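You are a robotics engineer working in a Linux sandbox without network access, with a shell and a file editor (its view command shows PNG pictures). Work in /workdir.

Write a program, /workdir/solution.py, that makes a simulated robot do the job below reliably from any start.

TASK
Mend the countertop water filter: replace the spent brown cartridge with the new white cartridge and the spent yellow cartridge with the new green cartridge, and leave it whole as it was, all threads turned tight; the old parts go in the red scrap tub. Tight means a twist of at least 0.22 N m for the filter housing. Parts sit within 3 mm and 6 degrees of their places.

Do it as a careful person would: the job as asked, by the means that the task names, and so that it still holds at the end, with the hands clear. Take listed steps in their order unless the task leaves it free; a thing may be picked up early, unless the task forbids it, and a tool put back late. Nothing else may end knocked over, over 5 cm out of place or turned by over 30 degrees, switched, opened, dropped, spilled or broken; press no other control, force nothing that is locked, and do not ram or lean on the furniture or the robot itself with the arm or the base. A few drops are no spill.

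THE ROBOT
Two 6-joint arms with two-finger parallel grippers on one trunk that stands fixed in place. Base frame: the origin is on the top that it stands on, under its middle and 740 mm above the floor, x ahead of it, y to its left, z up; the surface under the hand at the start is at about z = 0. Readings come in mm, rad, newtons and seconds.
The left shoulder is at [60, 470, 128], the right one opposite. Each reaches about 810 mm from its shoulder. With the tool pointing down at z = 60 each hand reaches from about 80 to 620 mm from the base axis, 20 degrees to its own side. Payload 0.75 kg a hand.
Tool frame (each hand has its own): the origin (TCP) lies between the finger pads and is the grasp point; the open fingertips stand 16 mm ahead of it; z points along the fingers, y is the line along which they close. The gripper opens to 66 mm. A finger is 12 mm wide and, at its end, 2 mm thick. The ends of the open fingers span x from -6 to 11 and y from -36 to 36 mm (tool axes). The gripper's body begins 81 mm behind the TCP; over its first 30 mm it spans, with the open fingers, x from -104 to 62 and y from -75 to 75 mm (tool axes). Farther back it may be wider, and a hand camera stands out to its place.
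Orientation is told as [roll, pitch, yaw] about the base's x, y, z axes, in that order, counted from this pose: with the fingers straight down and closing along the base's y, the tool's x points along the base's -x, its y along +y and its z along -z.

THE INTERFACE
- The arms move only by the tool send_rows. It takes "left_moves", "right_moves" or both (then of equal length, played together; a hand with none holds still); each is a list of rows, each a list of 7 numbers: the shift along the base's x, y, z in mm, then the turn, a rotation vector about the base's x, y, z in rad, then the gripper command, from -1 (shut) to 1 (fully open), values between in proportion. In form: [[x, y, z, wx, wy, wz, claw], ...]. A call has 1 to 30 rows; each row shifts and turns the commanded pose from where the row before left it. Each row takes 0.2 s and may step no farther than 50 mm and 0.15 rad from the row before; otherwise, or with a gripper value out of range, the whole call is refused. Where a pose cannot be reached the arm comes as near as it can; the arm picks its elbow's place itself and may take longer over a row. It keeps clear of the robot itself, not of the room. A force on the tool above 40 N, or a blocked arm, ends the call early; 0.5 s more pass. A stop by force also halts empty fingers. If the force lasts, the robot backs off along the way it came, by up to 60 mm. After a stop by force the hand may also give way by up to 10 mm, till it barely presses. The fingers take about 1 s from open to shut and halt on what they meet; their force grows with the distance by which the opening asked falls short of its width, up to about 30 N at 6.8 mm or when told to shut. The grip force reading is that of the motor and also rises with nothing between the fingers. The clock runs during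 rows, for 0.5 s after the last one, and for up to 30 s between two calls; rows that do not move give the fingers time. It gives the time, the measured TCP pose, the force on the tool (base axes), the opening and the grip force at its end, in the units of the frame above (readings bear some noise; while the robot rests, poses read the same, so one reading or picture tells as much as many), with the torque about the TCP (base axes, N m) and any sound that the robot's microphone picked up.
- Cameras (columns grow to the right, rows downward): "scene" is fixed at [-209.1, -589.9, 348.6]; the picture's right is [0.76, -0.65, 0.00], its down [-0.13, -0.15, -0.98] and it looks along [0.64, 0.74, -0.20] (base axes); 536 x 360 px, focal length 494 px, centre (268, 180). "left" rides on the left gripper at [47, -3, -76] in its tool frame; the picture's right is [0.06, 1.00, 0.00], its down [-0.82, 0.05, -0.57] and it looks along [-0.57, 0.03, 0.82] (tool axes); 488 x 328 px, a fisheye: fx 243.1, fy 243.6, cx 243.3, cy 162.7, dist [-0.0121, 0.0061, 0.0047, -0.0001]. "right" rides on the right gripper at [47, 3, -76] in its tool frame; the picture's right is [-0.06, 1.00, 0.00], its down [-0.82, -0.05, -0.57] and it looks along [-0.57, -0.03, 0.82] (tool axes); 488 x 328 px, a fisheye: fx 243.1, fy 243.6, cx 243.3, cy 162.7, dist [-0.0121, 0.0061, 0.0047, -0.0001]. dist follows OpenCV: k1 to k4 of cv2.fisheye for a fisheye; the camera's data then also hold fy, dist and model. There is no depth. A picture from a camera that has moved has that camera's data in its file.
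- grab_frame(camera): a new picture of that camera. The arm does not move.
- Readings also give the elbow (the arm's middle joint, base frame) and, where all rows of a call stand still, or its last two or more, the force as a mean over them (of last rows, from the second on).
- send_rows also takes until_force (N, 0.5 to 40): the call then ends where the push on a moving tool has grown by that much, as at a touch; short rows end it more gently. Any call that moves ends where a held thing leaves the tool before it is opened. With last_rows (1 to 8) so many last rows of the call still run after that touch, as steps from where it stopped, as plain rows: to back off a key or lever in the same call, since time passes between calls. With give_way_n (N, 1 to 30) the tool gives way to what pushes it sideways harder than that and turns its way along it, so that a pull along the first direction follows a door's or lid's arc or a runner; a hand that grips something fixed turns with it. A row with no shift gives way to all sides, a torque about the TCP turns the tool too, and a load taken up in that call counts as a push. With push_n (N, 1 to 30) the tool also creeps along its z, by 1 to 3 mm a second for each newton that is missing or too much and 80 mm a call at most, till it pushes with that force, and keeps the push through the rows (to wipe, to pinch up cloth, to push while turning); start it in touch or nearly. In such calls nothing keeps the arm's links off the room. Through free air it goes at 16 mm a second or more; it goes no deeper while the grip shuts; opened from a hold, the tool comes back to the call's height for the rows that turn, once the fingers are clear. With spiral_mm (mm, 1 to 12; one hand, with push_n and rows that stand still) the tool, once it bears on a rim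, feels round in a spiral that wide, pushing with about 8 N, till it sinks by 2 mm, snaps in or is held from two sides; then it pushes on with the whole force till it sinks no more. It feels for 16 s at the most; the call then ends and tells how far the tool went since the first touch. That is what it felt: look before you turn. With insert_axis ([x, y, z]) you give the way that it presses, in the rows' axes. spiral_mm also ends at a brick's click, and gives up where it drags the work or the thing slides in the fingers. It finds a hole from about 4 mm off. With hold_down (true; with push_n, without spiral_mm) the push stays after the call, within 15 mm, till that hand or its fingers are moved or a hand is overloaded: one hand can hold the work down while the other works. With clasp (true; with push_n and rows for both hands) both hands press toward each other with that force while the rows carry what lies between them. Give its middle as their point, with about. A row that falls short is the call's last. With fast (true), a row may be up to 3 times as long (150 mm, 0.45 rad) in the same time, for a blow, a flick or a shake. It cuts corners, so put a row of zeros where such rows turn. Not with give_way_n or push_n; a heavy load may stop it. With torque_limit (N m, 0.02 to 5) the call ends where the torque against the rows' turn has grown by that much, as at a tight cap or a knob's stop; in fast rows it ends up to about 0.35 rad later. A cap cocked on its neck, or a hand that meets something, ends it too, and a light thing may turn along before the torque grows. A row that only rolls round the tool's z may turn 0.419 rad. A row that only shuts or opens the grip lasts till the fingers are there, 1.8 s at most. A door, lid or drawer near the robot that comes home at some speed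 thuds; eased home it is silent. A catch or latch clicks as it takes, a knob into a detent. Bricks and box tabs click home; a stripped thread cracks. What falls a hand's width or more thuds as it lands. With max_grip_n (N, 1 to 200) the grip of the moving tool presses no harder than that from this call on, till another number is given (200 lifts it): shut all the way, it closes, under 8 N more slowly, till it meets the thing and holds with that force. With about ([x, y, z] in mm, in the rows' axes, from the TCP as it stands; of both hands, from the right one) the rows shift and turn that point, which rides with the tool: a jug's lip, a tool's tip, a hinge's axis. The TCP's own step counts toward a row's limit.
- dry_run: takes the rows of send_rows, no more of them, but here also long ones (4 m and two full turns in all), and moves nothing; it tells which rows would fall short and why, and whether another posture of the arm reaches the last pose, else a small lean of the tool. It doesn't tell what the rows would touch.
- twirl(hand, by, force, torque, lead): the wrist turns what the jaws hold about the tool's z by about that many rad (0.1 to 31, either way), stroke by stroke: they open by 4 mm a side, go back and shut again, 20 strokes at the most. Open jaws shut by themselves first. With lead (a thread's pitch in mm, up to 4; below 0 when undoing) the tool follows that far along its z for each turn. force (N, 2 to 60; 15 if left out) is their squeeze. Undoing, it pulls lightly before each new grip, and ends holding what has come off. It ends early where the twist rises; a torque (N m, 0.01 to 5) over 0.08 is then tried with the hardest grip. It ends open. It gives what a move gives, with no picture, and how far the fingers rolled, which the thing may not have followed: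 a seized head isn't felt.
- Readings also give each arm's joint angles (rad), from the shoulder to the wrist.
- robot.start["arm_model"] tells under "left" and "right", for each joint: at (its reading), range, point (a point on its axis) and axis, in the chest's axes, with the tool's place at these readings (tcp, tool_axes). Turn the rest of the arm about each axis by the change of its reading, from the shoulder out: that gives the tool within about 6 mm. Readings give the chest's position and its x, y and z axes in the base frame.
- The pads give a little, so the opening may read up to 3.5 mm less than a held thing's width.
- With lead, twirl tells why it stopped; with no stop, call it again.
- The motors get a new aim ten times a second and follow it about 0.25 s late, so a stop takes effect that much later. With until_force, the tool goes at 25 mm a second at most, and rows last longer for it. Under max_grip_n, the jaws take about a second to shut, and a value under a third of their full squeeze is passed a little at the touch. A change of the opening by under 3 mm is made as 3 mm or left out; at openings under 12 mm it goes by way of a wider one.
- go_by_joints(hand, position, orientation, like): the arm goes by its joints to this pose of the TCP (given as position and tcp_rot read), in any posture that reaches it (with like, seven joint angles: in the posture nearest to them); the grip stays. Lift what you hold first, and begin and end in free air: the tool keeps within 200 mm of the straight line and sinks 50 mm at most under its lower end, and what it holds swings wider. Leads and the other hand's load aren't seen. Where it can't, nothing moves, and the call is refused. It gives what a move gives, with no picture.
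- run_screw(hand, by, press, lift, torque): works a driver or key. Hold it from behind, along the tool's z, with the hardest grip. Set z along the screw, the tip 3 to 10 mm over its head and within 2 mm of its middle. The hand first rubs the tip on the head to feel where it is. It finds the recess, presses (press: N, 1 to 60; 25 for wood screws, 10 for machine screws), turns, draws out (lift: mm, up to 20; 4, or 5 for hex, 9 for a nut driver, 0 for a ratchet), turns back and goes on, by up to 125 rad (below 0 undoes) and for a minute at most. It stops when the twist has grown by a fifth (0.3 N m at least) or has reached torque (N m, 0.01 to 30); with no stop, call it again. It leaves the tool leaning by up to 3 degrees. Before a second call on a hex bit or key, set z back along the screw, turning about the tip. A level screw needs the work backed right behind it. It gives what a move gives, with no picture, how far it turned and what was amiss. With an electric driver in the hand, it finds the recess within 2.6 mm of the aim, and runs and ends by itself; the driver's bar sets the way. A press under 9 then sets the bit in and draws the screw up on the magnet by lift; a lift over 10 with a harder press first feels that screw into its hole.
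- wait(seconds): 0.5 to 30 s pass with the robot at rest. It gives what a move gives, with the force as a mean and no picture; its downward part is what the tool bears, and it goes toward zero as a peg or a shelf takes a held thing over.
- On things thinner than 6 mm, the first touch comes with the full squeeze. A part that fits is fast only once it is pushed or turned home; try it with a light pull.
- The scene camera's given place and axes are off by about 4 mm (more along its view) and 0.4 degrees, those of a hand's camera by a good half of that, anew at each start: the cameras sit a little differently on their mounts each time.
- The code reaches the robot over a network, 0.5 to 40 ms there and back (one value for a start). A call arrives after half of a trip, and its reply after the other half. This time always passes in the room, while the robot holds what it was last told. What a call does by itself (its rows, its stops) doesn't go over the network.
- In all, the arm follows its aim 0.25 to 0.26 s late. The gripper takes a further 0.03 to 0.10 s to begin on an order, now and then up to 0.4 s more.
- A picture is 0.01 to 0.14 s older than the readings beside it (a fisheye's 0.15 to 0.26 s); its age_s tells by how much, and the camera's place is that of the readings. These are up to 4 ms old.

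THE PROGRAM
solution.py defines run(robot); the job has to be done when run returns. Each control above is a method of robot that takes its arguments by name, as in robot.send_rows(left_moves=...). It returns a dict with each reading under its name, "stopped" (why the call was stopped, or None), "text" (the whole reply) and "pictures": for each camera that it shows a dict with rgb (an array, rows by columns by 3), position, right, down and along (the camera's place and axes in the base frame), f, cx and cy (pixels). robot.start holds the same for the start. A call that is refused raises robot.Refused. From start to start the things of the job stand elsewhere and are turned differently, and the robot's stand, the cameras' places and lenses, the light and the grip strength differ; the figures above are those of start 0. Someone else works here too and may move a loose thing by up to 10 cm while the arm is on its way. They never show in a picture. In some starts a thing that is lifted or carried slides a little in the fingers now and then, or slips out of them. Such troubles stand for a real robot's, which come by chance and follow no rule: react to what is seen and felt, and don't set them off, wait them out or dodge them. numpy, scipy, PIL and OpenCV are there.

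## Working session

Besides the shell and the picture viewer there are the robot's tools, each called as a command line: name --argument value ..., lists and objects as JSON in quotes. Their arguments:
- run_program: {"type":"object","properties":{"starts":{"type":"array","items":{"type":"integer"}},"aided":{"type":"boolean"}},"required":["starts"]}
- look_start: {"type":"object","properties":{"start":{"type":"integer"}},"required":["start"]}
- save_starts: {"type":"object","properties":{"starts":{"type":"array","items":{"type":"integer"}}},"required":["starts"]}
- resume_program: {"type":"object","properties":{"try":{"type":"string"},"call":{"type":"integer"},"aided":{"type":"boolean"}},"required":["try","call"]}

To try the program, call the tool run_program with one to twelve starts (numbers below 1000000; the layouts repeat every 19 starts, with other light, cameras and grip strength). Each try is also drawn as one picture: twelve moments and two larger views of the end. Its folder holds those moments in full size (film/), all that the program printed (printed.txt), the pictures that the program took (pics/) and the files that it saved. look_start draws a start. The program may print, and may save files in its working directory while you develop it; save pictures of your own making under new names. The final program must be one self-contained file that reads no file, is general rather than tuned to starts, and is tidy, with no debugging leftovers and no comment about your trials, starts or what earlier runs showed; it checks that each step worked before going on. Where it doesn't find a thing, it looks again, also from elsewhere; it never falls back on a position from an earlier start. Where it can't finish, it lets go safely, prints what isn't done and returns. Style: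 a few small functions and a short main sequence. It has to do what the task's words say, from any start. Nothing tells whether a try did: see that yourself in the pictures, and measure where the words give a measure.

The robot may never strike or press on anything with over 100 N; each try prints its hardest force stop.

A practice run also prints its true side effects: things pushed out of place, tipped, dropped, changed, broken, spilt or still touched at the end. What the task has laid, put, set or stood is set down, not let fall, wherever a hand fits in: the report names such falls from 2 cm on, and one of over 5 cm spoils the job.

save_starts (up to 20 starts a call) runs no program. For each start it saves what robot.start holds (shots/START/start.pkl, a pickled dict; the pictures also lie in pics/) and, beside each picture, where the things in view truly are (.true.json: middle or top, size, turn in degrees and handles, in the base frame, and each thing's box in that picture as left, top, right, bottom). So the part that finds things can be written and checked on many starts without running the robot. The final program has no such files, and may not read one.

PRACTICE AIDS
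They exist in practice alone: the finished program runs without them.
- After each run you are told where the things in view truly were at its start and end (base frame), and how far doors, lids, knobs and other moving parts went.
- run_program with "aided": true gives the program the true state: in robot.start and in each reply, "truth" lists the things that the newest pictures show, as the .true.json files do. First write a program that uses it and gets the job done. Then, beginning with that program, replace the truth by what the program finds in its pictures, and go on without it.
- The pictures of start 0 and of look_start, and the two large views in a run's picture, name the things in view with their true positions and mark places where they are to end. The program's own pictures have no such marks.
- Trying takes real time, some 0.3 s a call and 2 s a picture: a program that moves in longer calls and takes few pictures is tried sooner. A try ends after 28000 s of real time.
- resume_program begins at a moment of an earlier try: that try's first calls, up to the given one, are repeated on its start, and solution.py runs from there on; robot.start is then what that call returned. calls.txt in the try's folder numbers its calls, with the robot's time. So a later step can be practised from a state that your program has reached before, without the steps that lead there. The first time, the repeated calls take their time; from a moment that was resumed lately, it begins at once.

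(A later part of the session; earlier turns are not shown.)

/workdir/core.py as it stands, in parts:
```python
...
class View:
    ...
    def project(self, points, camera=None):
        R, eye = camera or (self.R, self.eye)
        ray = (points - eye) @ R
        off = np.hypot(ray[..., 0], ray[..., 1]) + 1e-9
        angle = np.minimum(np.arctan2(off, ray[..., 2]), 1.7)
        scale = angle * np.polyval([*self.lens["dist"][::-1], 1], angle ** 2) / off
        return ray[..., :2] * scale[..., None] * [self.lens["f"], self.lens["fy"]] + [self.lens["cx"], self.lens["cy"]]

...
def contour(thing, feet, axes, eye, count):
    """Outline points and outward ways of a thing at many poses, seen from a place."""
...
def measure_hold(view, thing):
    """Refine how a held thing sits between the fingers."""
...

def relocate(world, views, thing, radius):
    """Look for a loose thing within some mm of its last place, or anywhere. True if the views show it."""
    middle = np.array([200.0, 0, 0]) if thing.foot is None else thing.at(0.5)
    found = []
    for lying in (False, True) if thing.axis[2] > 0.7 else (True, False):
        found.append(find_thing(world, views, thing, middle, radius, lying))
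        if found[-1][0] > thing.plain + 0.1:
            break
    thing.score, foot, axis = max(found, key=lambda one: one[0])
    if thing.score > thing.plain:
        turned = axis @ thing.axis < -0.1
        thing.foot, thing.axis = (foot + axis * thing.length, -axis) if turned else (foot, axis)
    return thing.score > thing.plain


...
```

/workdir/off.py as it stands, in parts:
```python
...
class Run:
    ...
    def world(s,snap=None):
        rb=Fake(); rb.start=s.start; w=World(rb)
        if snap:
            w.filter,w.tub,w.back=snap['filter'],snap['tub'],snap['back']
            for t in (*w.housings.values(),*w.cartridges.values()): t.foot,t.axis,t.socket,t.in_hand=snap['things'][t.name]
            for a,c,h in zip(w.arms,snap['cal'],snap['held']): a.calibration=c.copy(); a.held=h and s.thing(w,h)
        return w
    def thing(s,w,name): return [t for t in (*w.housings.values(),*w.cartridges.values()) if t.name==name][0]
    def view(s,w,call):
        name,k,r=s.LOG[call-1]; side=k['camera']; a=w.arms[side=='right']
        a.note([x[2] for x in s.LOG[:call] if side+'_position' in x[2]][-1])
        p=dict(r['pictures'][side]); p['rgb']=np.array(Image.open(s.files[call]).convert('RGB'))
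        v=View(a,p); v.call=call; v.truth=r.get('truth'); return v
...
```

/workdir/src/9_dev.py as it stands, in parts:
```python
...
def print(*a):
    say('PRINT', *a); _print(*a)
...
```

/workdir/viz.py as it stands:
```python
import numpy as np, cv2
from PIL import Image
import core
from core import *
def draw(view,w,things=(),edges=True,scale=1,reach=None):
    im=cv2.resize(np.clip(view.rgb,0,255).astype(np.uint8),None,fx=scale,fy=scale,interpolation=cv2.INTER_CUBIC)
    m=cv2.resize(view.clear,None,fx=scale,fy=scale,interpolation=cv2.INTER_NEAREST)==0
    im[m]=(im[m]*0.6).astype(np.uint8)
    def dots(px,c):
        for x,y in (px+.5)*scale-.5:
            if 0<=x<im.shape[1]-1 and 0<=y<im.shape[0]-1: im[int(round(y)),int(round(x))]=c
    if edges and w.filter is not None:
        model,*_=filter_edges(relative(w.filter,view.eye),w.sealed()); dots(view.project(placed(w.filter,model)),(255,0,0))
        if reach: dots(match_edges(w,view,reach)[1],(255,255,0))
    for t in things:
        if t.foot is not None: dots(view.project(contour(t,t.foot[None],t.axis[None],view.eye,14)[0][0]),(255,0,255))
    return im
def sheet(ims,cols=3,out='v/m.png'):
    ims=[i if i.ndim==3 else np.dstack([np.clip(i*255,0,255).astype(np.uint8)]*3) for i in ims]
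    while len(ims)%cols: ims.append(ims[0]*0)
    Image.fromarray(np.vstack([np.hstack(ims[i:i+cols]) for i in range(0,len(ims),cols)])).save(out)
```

View /workdir/v/m.png

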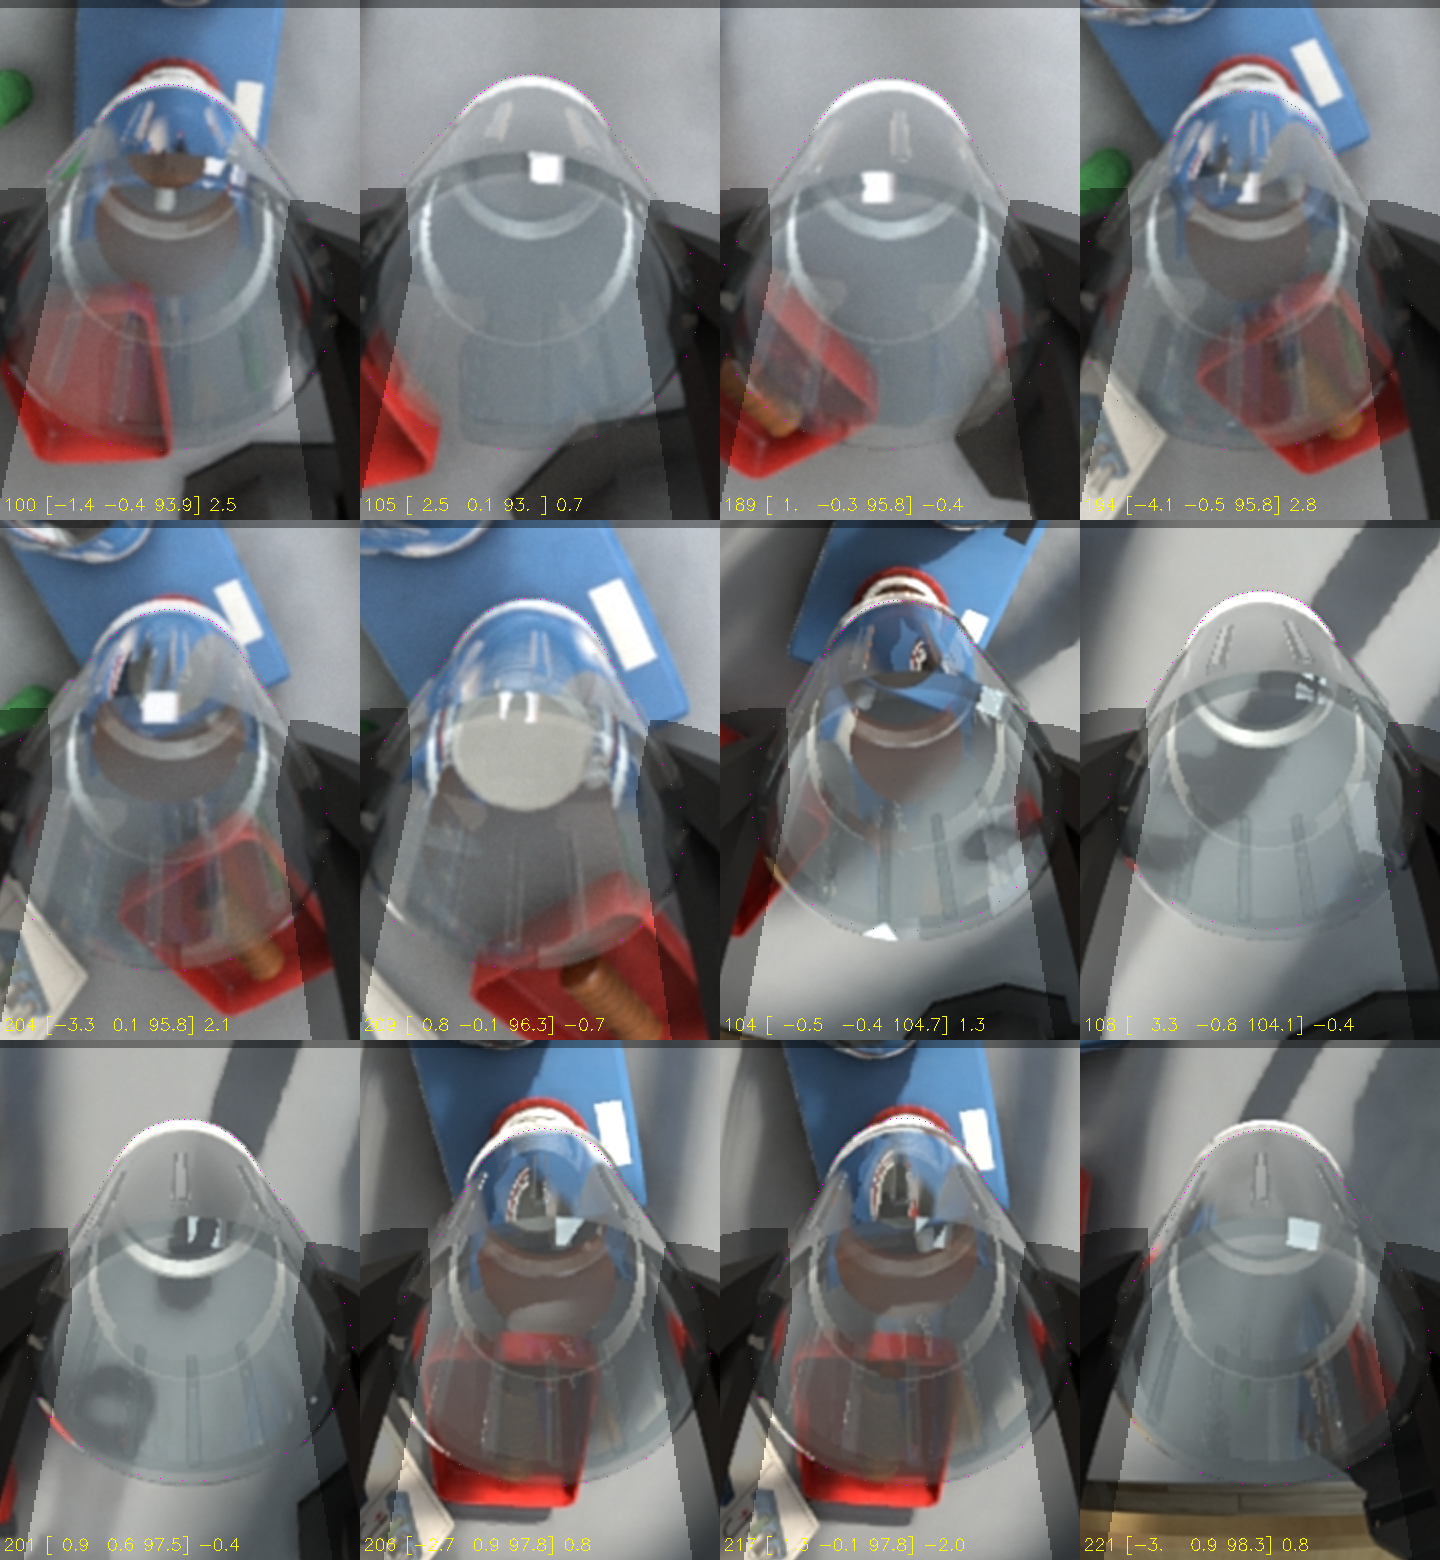

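```bash
cd /workdir && cat > t5.py <<'E'
from off import *
ims=[]
for rn,calls in (('011_start0',(131,136,142,148,161,170)),('011_start16',None)):
    r=Run(rn)
    for sn in r.SNAP:
        if sn['kind'] in('hold','relocate') and 'housing' not in sn['thing'] and len(sn['views'])==1 and (calls is None or sn['call'] in calls):
            w=r.world(sn); v=r.view(w,sn['views'][0]); t=r.thing(w,sn['thing'])
            if sn['kind']=='hold': s=measure_hold(v,t)
            else: relocate(w,[v],t,sn['radius']); s=t.score
            im=draw(v,w,[t],edges=False,scale=2)[:520,308:668].copy()
            for x,y in v.project(contour(t,t.foot[None],t.axis[None],v.eye,10)[0][0])*2+.5-[308,0]: cv2.circle(im,(int(x),int(y)),1,(255,0,255))
            cv2.putText(im,f"{v.call} {s:.2f}",(3,510),0,.55,(255,255,0)); ims.append(im)
print(len(ims)); sheet(ims[:12],4)
E
python3 t5.py
```

```text
13
```

View /workdir/v/m.png

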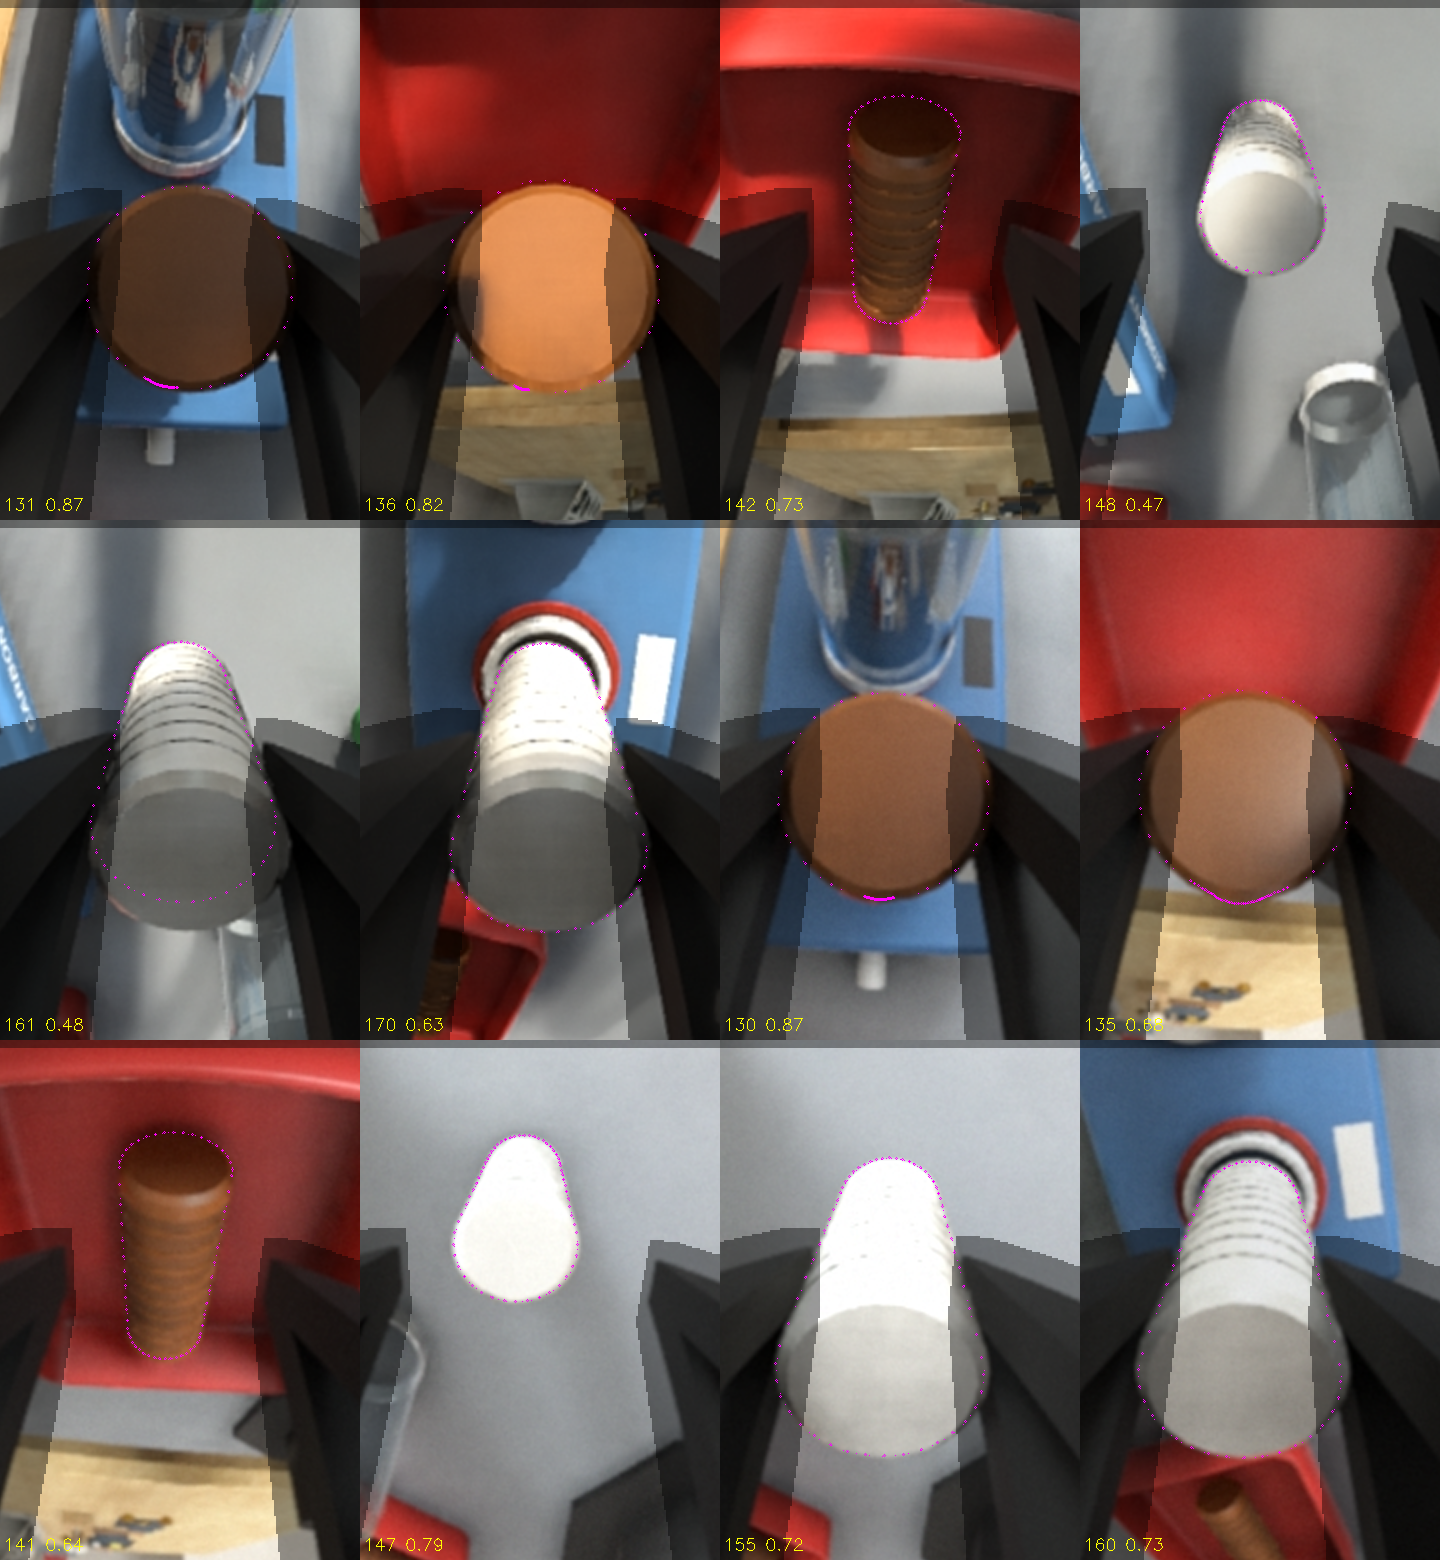

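```bash
cd /workdir && cat > x1.py <<'E'
import numpy as np
from scipy.spatial.transform import Rotation as Rot
def run(robot):
    r=robot.start
    z=(Rot.from_euler('xyz',r['left_tcp_rot']).as_matrix()@np.diag([-1.,1,-1]))[:,2]
    def turn(d,n,still=0,**k):
        r=robot.send_rows(left_moves=[[0,0,-d*3/6.283,*(z*d),-1]]*n+[[0]*6+[-1]]*still,**k)
        print(f"{d*n:.2f} j6={r['left_joint angles'][-1]:.3f} Tz={r['left_ft_torque'][2]} gap={r['left_finger_gap']} p={r['left_position']} F={r['left_force']} {(r['stopped'] or '')[:30]}")
        return r
    turn(.3,4,2)
    for i in range(22): turn(.05,1,2)
    for i in range(3): turn(-.05,1,2)
E
cp x1.py solution.py
```

```text
(no output)
```

resume_program --try "runs/011_start16" --call 229

```text
start 16: the program ran to its end; ended at 378 s after 26 calls; force stops 0; side effects: wf housing0 is still touched; picture: runs/012_start16/film.png
truly, at the start (base frame, mm): red seal middle [200.0, 65.0, 40.0], turned -90.0 degrees; white cartridge middle [-20.0, 189.0, 48.0], turned 129.0 degrees; red seal middle [200.0, -20.0, 40.0], turned -90.0 degrees; black cartridge middle [200.0, -20.0, 86.0], turned -90.0 degrees; red seal middle [200.0, -105.0, 40.0], turned -90.0 degrees; green cartridge middle [305.0, 65.0, 48.0], turned 40.0 degrees; filter housing middle [200.0, 65.0, 98.0], turned -90.0 degrees; filter housing middle [200.0, -20.0, 98.0], turned -90.0 degrees; filter housing middle [200.0, -105.0, 98.0], turned -90.0 degrees; filter spout middle [200.0, -215.0, 125.0], turned -90.0 degrees; spent brown cartridge middle [200.0, 65.0, 86.0], turned -90.0 degrees; spent yellow cartridge middle [200.0, -105.0, 86.0], turned -90.0 degrees; red scrap tub top [254.0, 285.0, 4.0], turned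 -80.0 degrees; leaflet middle [498.0, 83.0, 133.0], turned -92.0 degrees; seal board middle [340.0, -190.0, 13.0], turned -90.0 degrees; filter base middle [200.0, -41.0, 30.0], turned -90.0 degrees
truly, at the end (base frame, mm): red seal middle [200.0, 65.0, 40.0], turned -90.0 degrees; white cartridge middle [201.0, 65.0, 86.0], turned 159.0 degrees; red seal middle [200.0, -20.0, 40.0], turned -90.0 degrees; black cartridge middle [200.0, -20.0, 86.0], turned -90.0 degrees; red seal middle [200.0, -105.0, 40.0], turned -90.0 degrees; green cartridge middle [305.0, 65.0, 48.0], turned 40.0 degrees; filter housing middle [200.0, 65.0, 98.0], turned 112.0 degrees; filter housing middle [200.0, -20.0, 98.0], turned -90.0 degrees; filter housing middle [200.0, -105.0, 98.0], turned -90.0 degrees; filter spout middle [200.0, -215.0, 125.0], turned -90.0 degrees; spent brown cartridge middle [254.0, 294.0, 21.0], turned 5.0 degrees; spent yellow cartridge middle [200.0, -105.0, 86.0], turned -90.0 degrees; red scrap tub top [254.0, 285.0, 4.0], turned -80.0 degrees; filter base middle [200.0, -41.0, 30.0], turned -90.0 degrees; red scrap tub middle [254.0, 285.0, 20.0], turned -80.0 degrees; leaflet middle [498.0, 83.0, 133.0], turned -92.0 degrees
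1.20 j6=1.648 Tz=0.15 gap=52.9 p=[201.6, 72.1, 132.9] F=[-2.9, 6.3, 0.0] 
0.05 j6=1.595 Tz=0.1 gap=52.9 p=[201.6, 72.2, 132.9] F=[-2.7, 4.4, -0.4] 
0.05 j6=1.552 Tz=0.12 gap=52.9 p=[201.6, 72.3, 132.9] F=[-3.9, 10.1, -0.1] 
0.05 j6=1.501 Tz=0.15 gap=52.9 p=[201.5, 72.3, 132.9] F=[-3.4, 9.6, 0.1] 
0.05 j6=1.452 Tz=0.12 gap=52.9 p=[201.5, 72.4, 133.0] F=[-3.8, 10.7, 0.8] 
0.05 j6=1.403 Tz=0.15 gap=52.9 p=[201.5, 72.5, 132.9] F=[0.2, 2.0, 2.8] 
0.05 j6=1.344 Tz=0.14 gap=52.9 p=[201.4, 72.6, 132.9] F=[-3.1, 9.7, -0.1] 
0.05 j6=1.299 Tz=0.18 gap=52.9 p=[201.4, 72.6, 132.9] F=[-1.4, 3.6, 2.4] 
0.05 j6=1.250 Tz=0.14 gap=52.9 p=[201.3, 72.8, 132.5] F=[-4.3, 9.9, 0.1] 
0.05 j6=1.199 Tz=0.13 gap=52.9 p=[201.3, 72.8, 132.5] F=[-1.6, 6.2, 0.9] 
0.05 j6=1.147 Tz=0.13 gap=52.9 p=[201.3, 72.9, 132.4] F=[-1.2, 2.3, 1.5] 
0.05 j6=1.098 Tz=0.1 gap=52.9 p=[201.3, 73.0, 132.4] F=[-3.4, 6.7, 1.5] 
0.05 j6=1.049 Tz=0.17 gap=52.9 p=[201.4, 73.1, 132.4] F=[-2.9, 7.4, 0.3] 
0.05 j6=0.998 Tz=0.12 gap=52.9 p=[201.4, 73.2, 132.4] F=[-1.5, 6.9, 0.3] 
0.05 j6=0.955 Tz=0.29 gap=52.9 p=[201.4, 73.3, 132.4] F=[-2.7, 6.4, 1.3] 
0.05 j6=0.909 Tz=0.42 gap=52.9 p=[201.4, 73.3, 132.4] F=[-3.1, 8.2, 0.0] 
0.05 j6=0.867 Tz=0.68 gap=52.9 p=[201.5, 73.4, 132.6] F=[-3.5, 6.3, -0.1] 
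0.05 j6=0.826 Tz=0.98 gap=52.9 p=[201.5, 73.5, 132.6] F=[-3.4, 6.7, 0.2] 
0.05 j6=0.764 Tz=0.61 gap=52.5 p=[200.1, 74.4, 132.7] F=[-4.4, 9.3, 0.5] 
0.05 j6=0.716 Tz=0.69 gap=52.2 p=[199.3, 75.1, 132.7] F=[-6.2, 12.3, 0.8] 
0.05 j6=0.668 Tz=0.8 gap=51.9 p=[198.7, 76.0, 132.7] F=[-5.1, 8.3, 4.5] 
0.05 j6=0.628 Tz=1.04 gap=51.9 p=[198.0, 76.4, 132.6] F=[-4.6, 8.2, 5.5] 
0.05 j6=0.555 Tz=0.57 gap=51.3 p=[197.0, 78.0, 132.8] F=[-6.8, 12.8, 5.1] 
-0.05 j6=0.569 Tz=-0.64 gap=51.3 p=[196.8, 78.1, 132.8] F=[-3.8, 16.1, 3.9] 
-0.05 j6=0.614 Tz=-0.6 gap=51.3 p=[196.5, 77.8, 132.8] F=[-2.6, 9.0, 7.1] 
-0.05 j6=0.675 Tz=-0.25 gap=51.3 p=[196.2, 77.2, 132.8] F=[-3.1, 7.7, 6.3]
```

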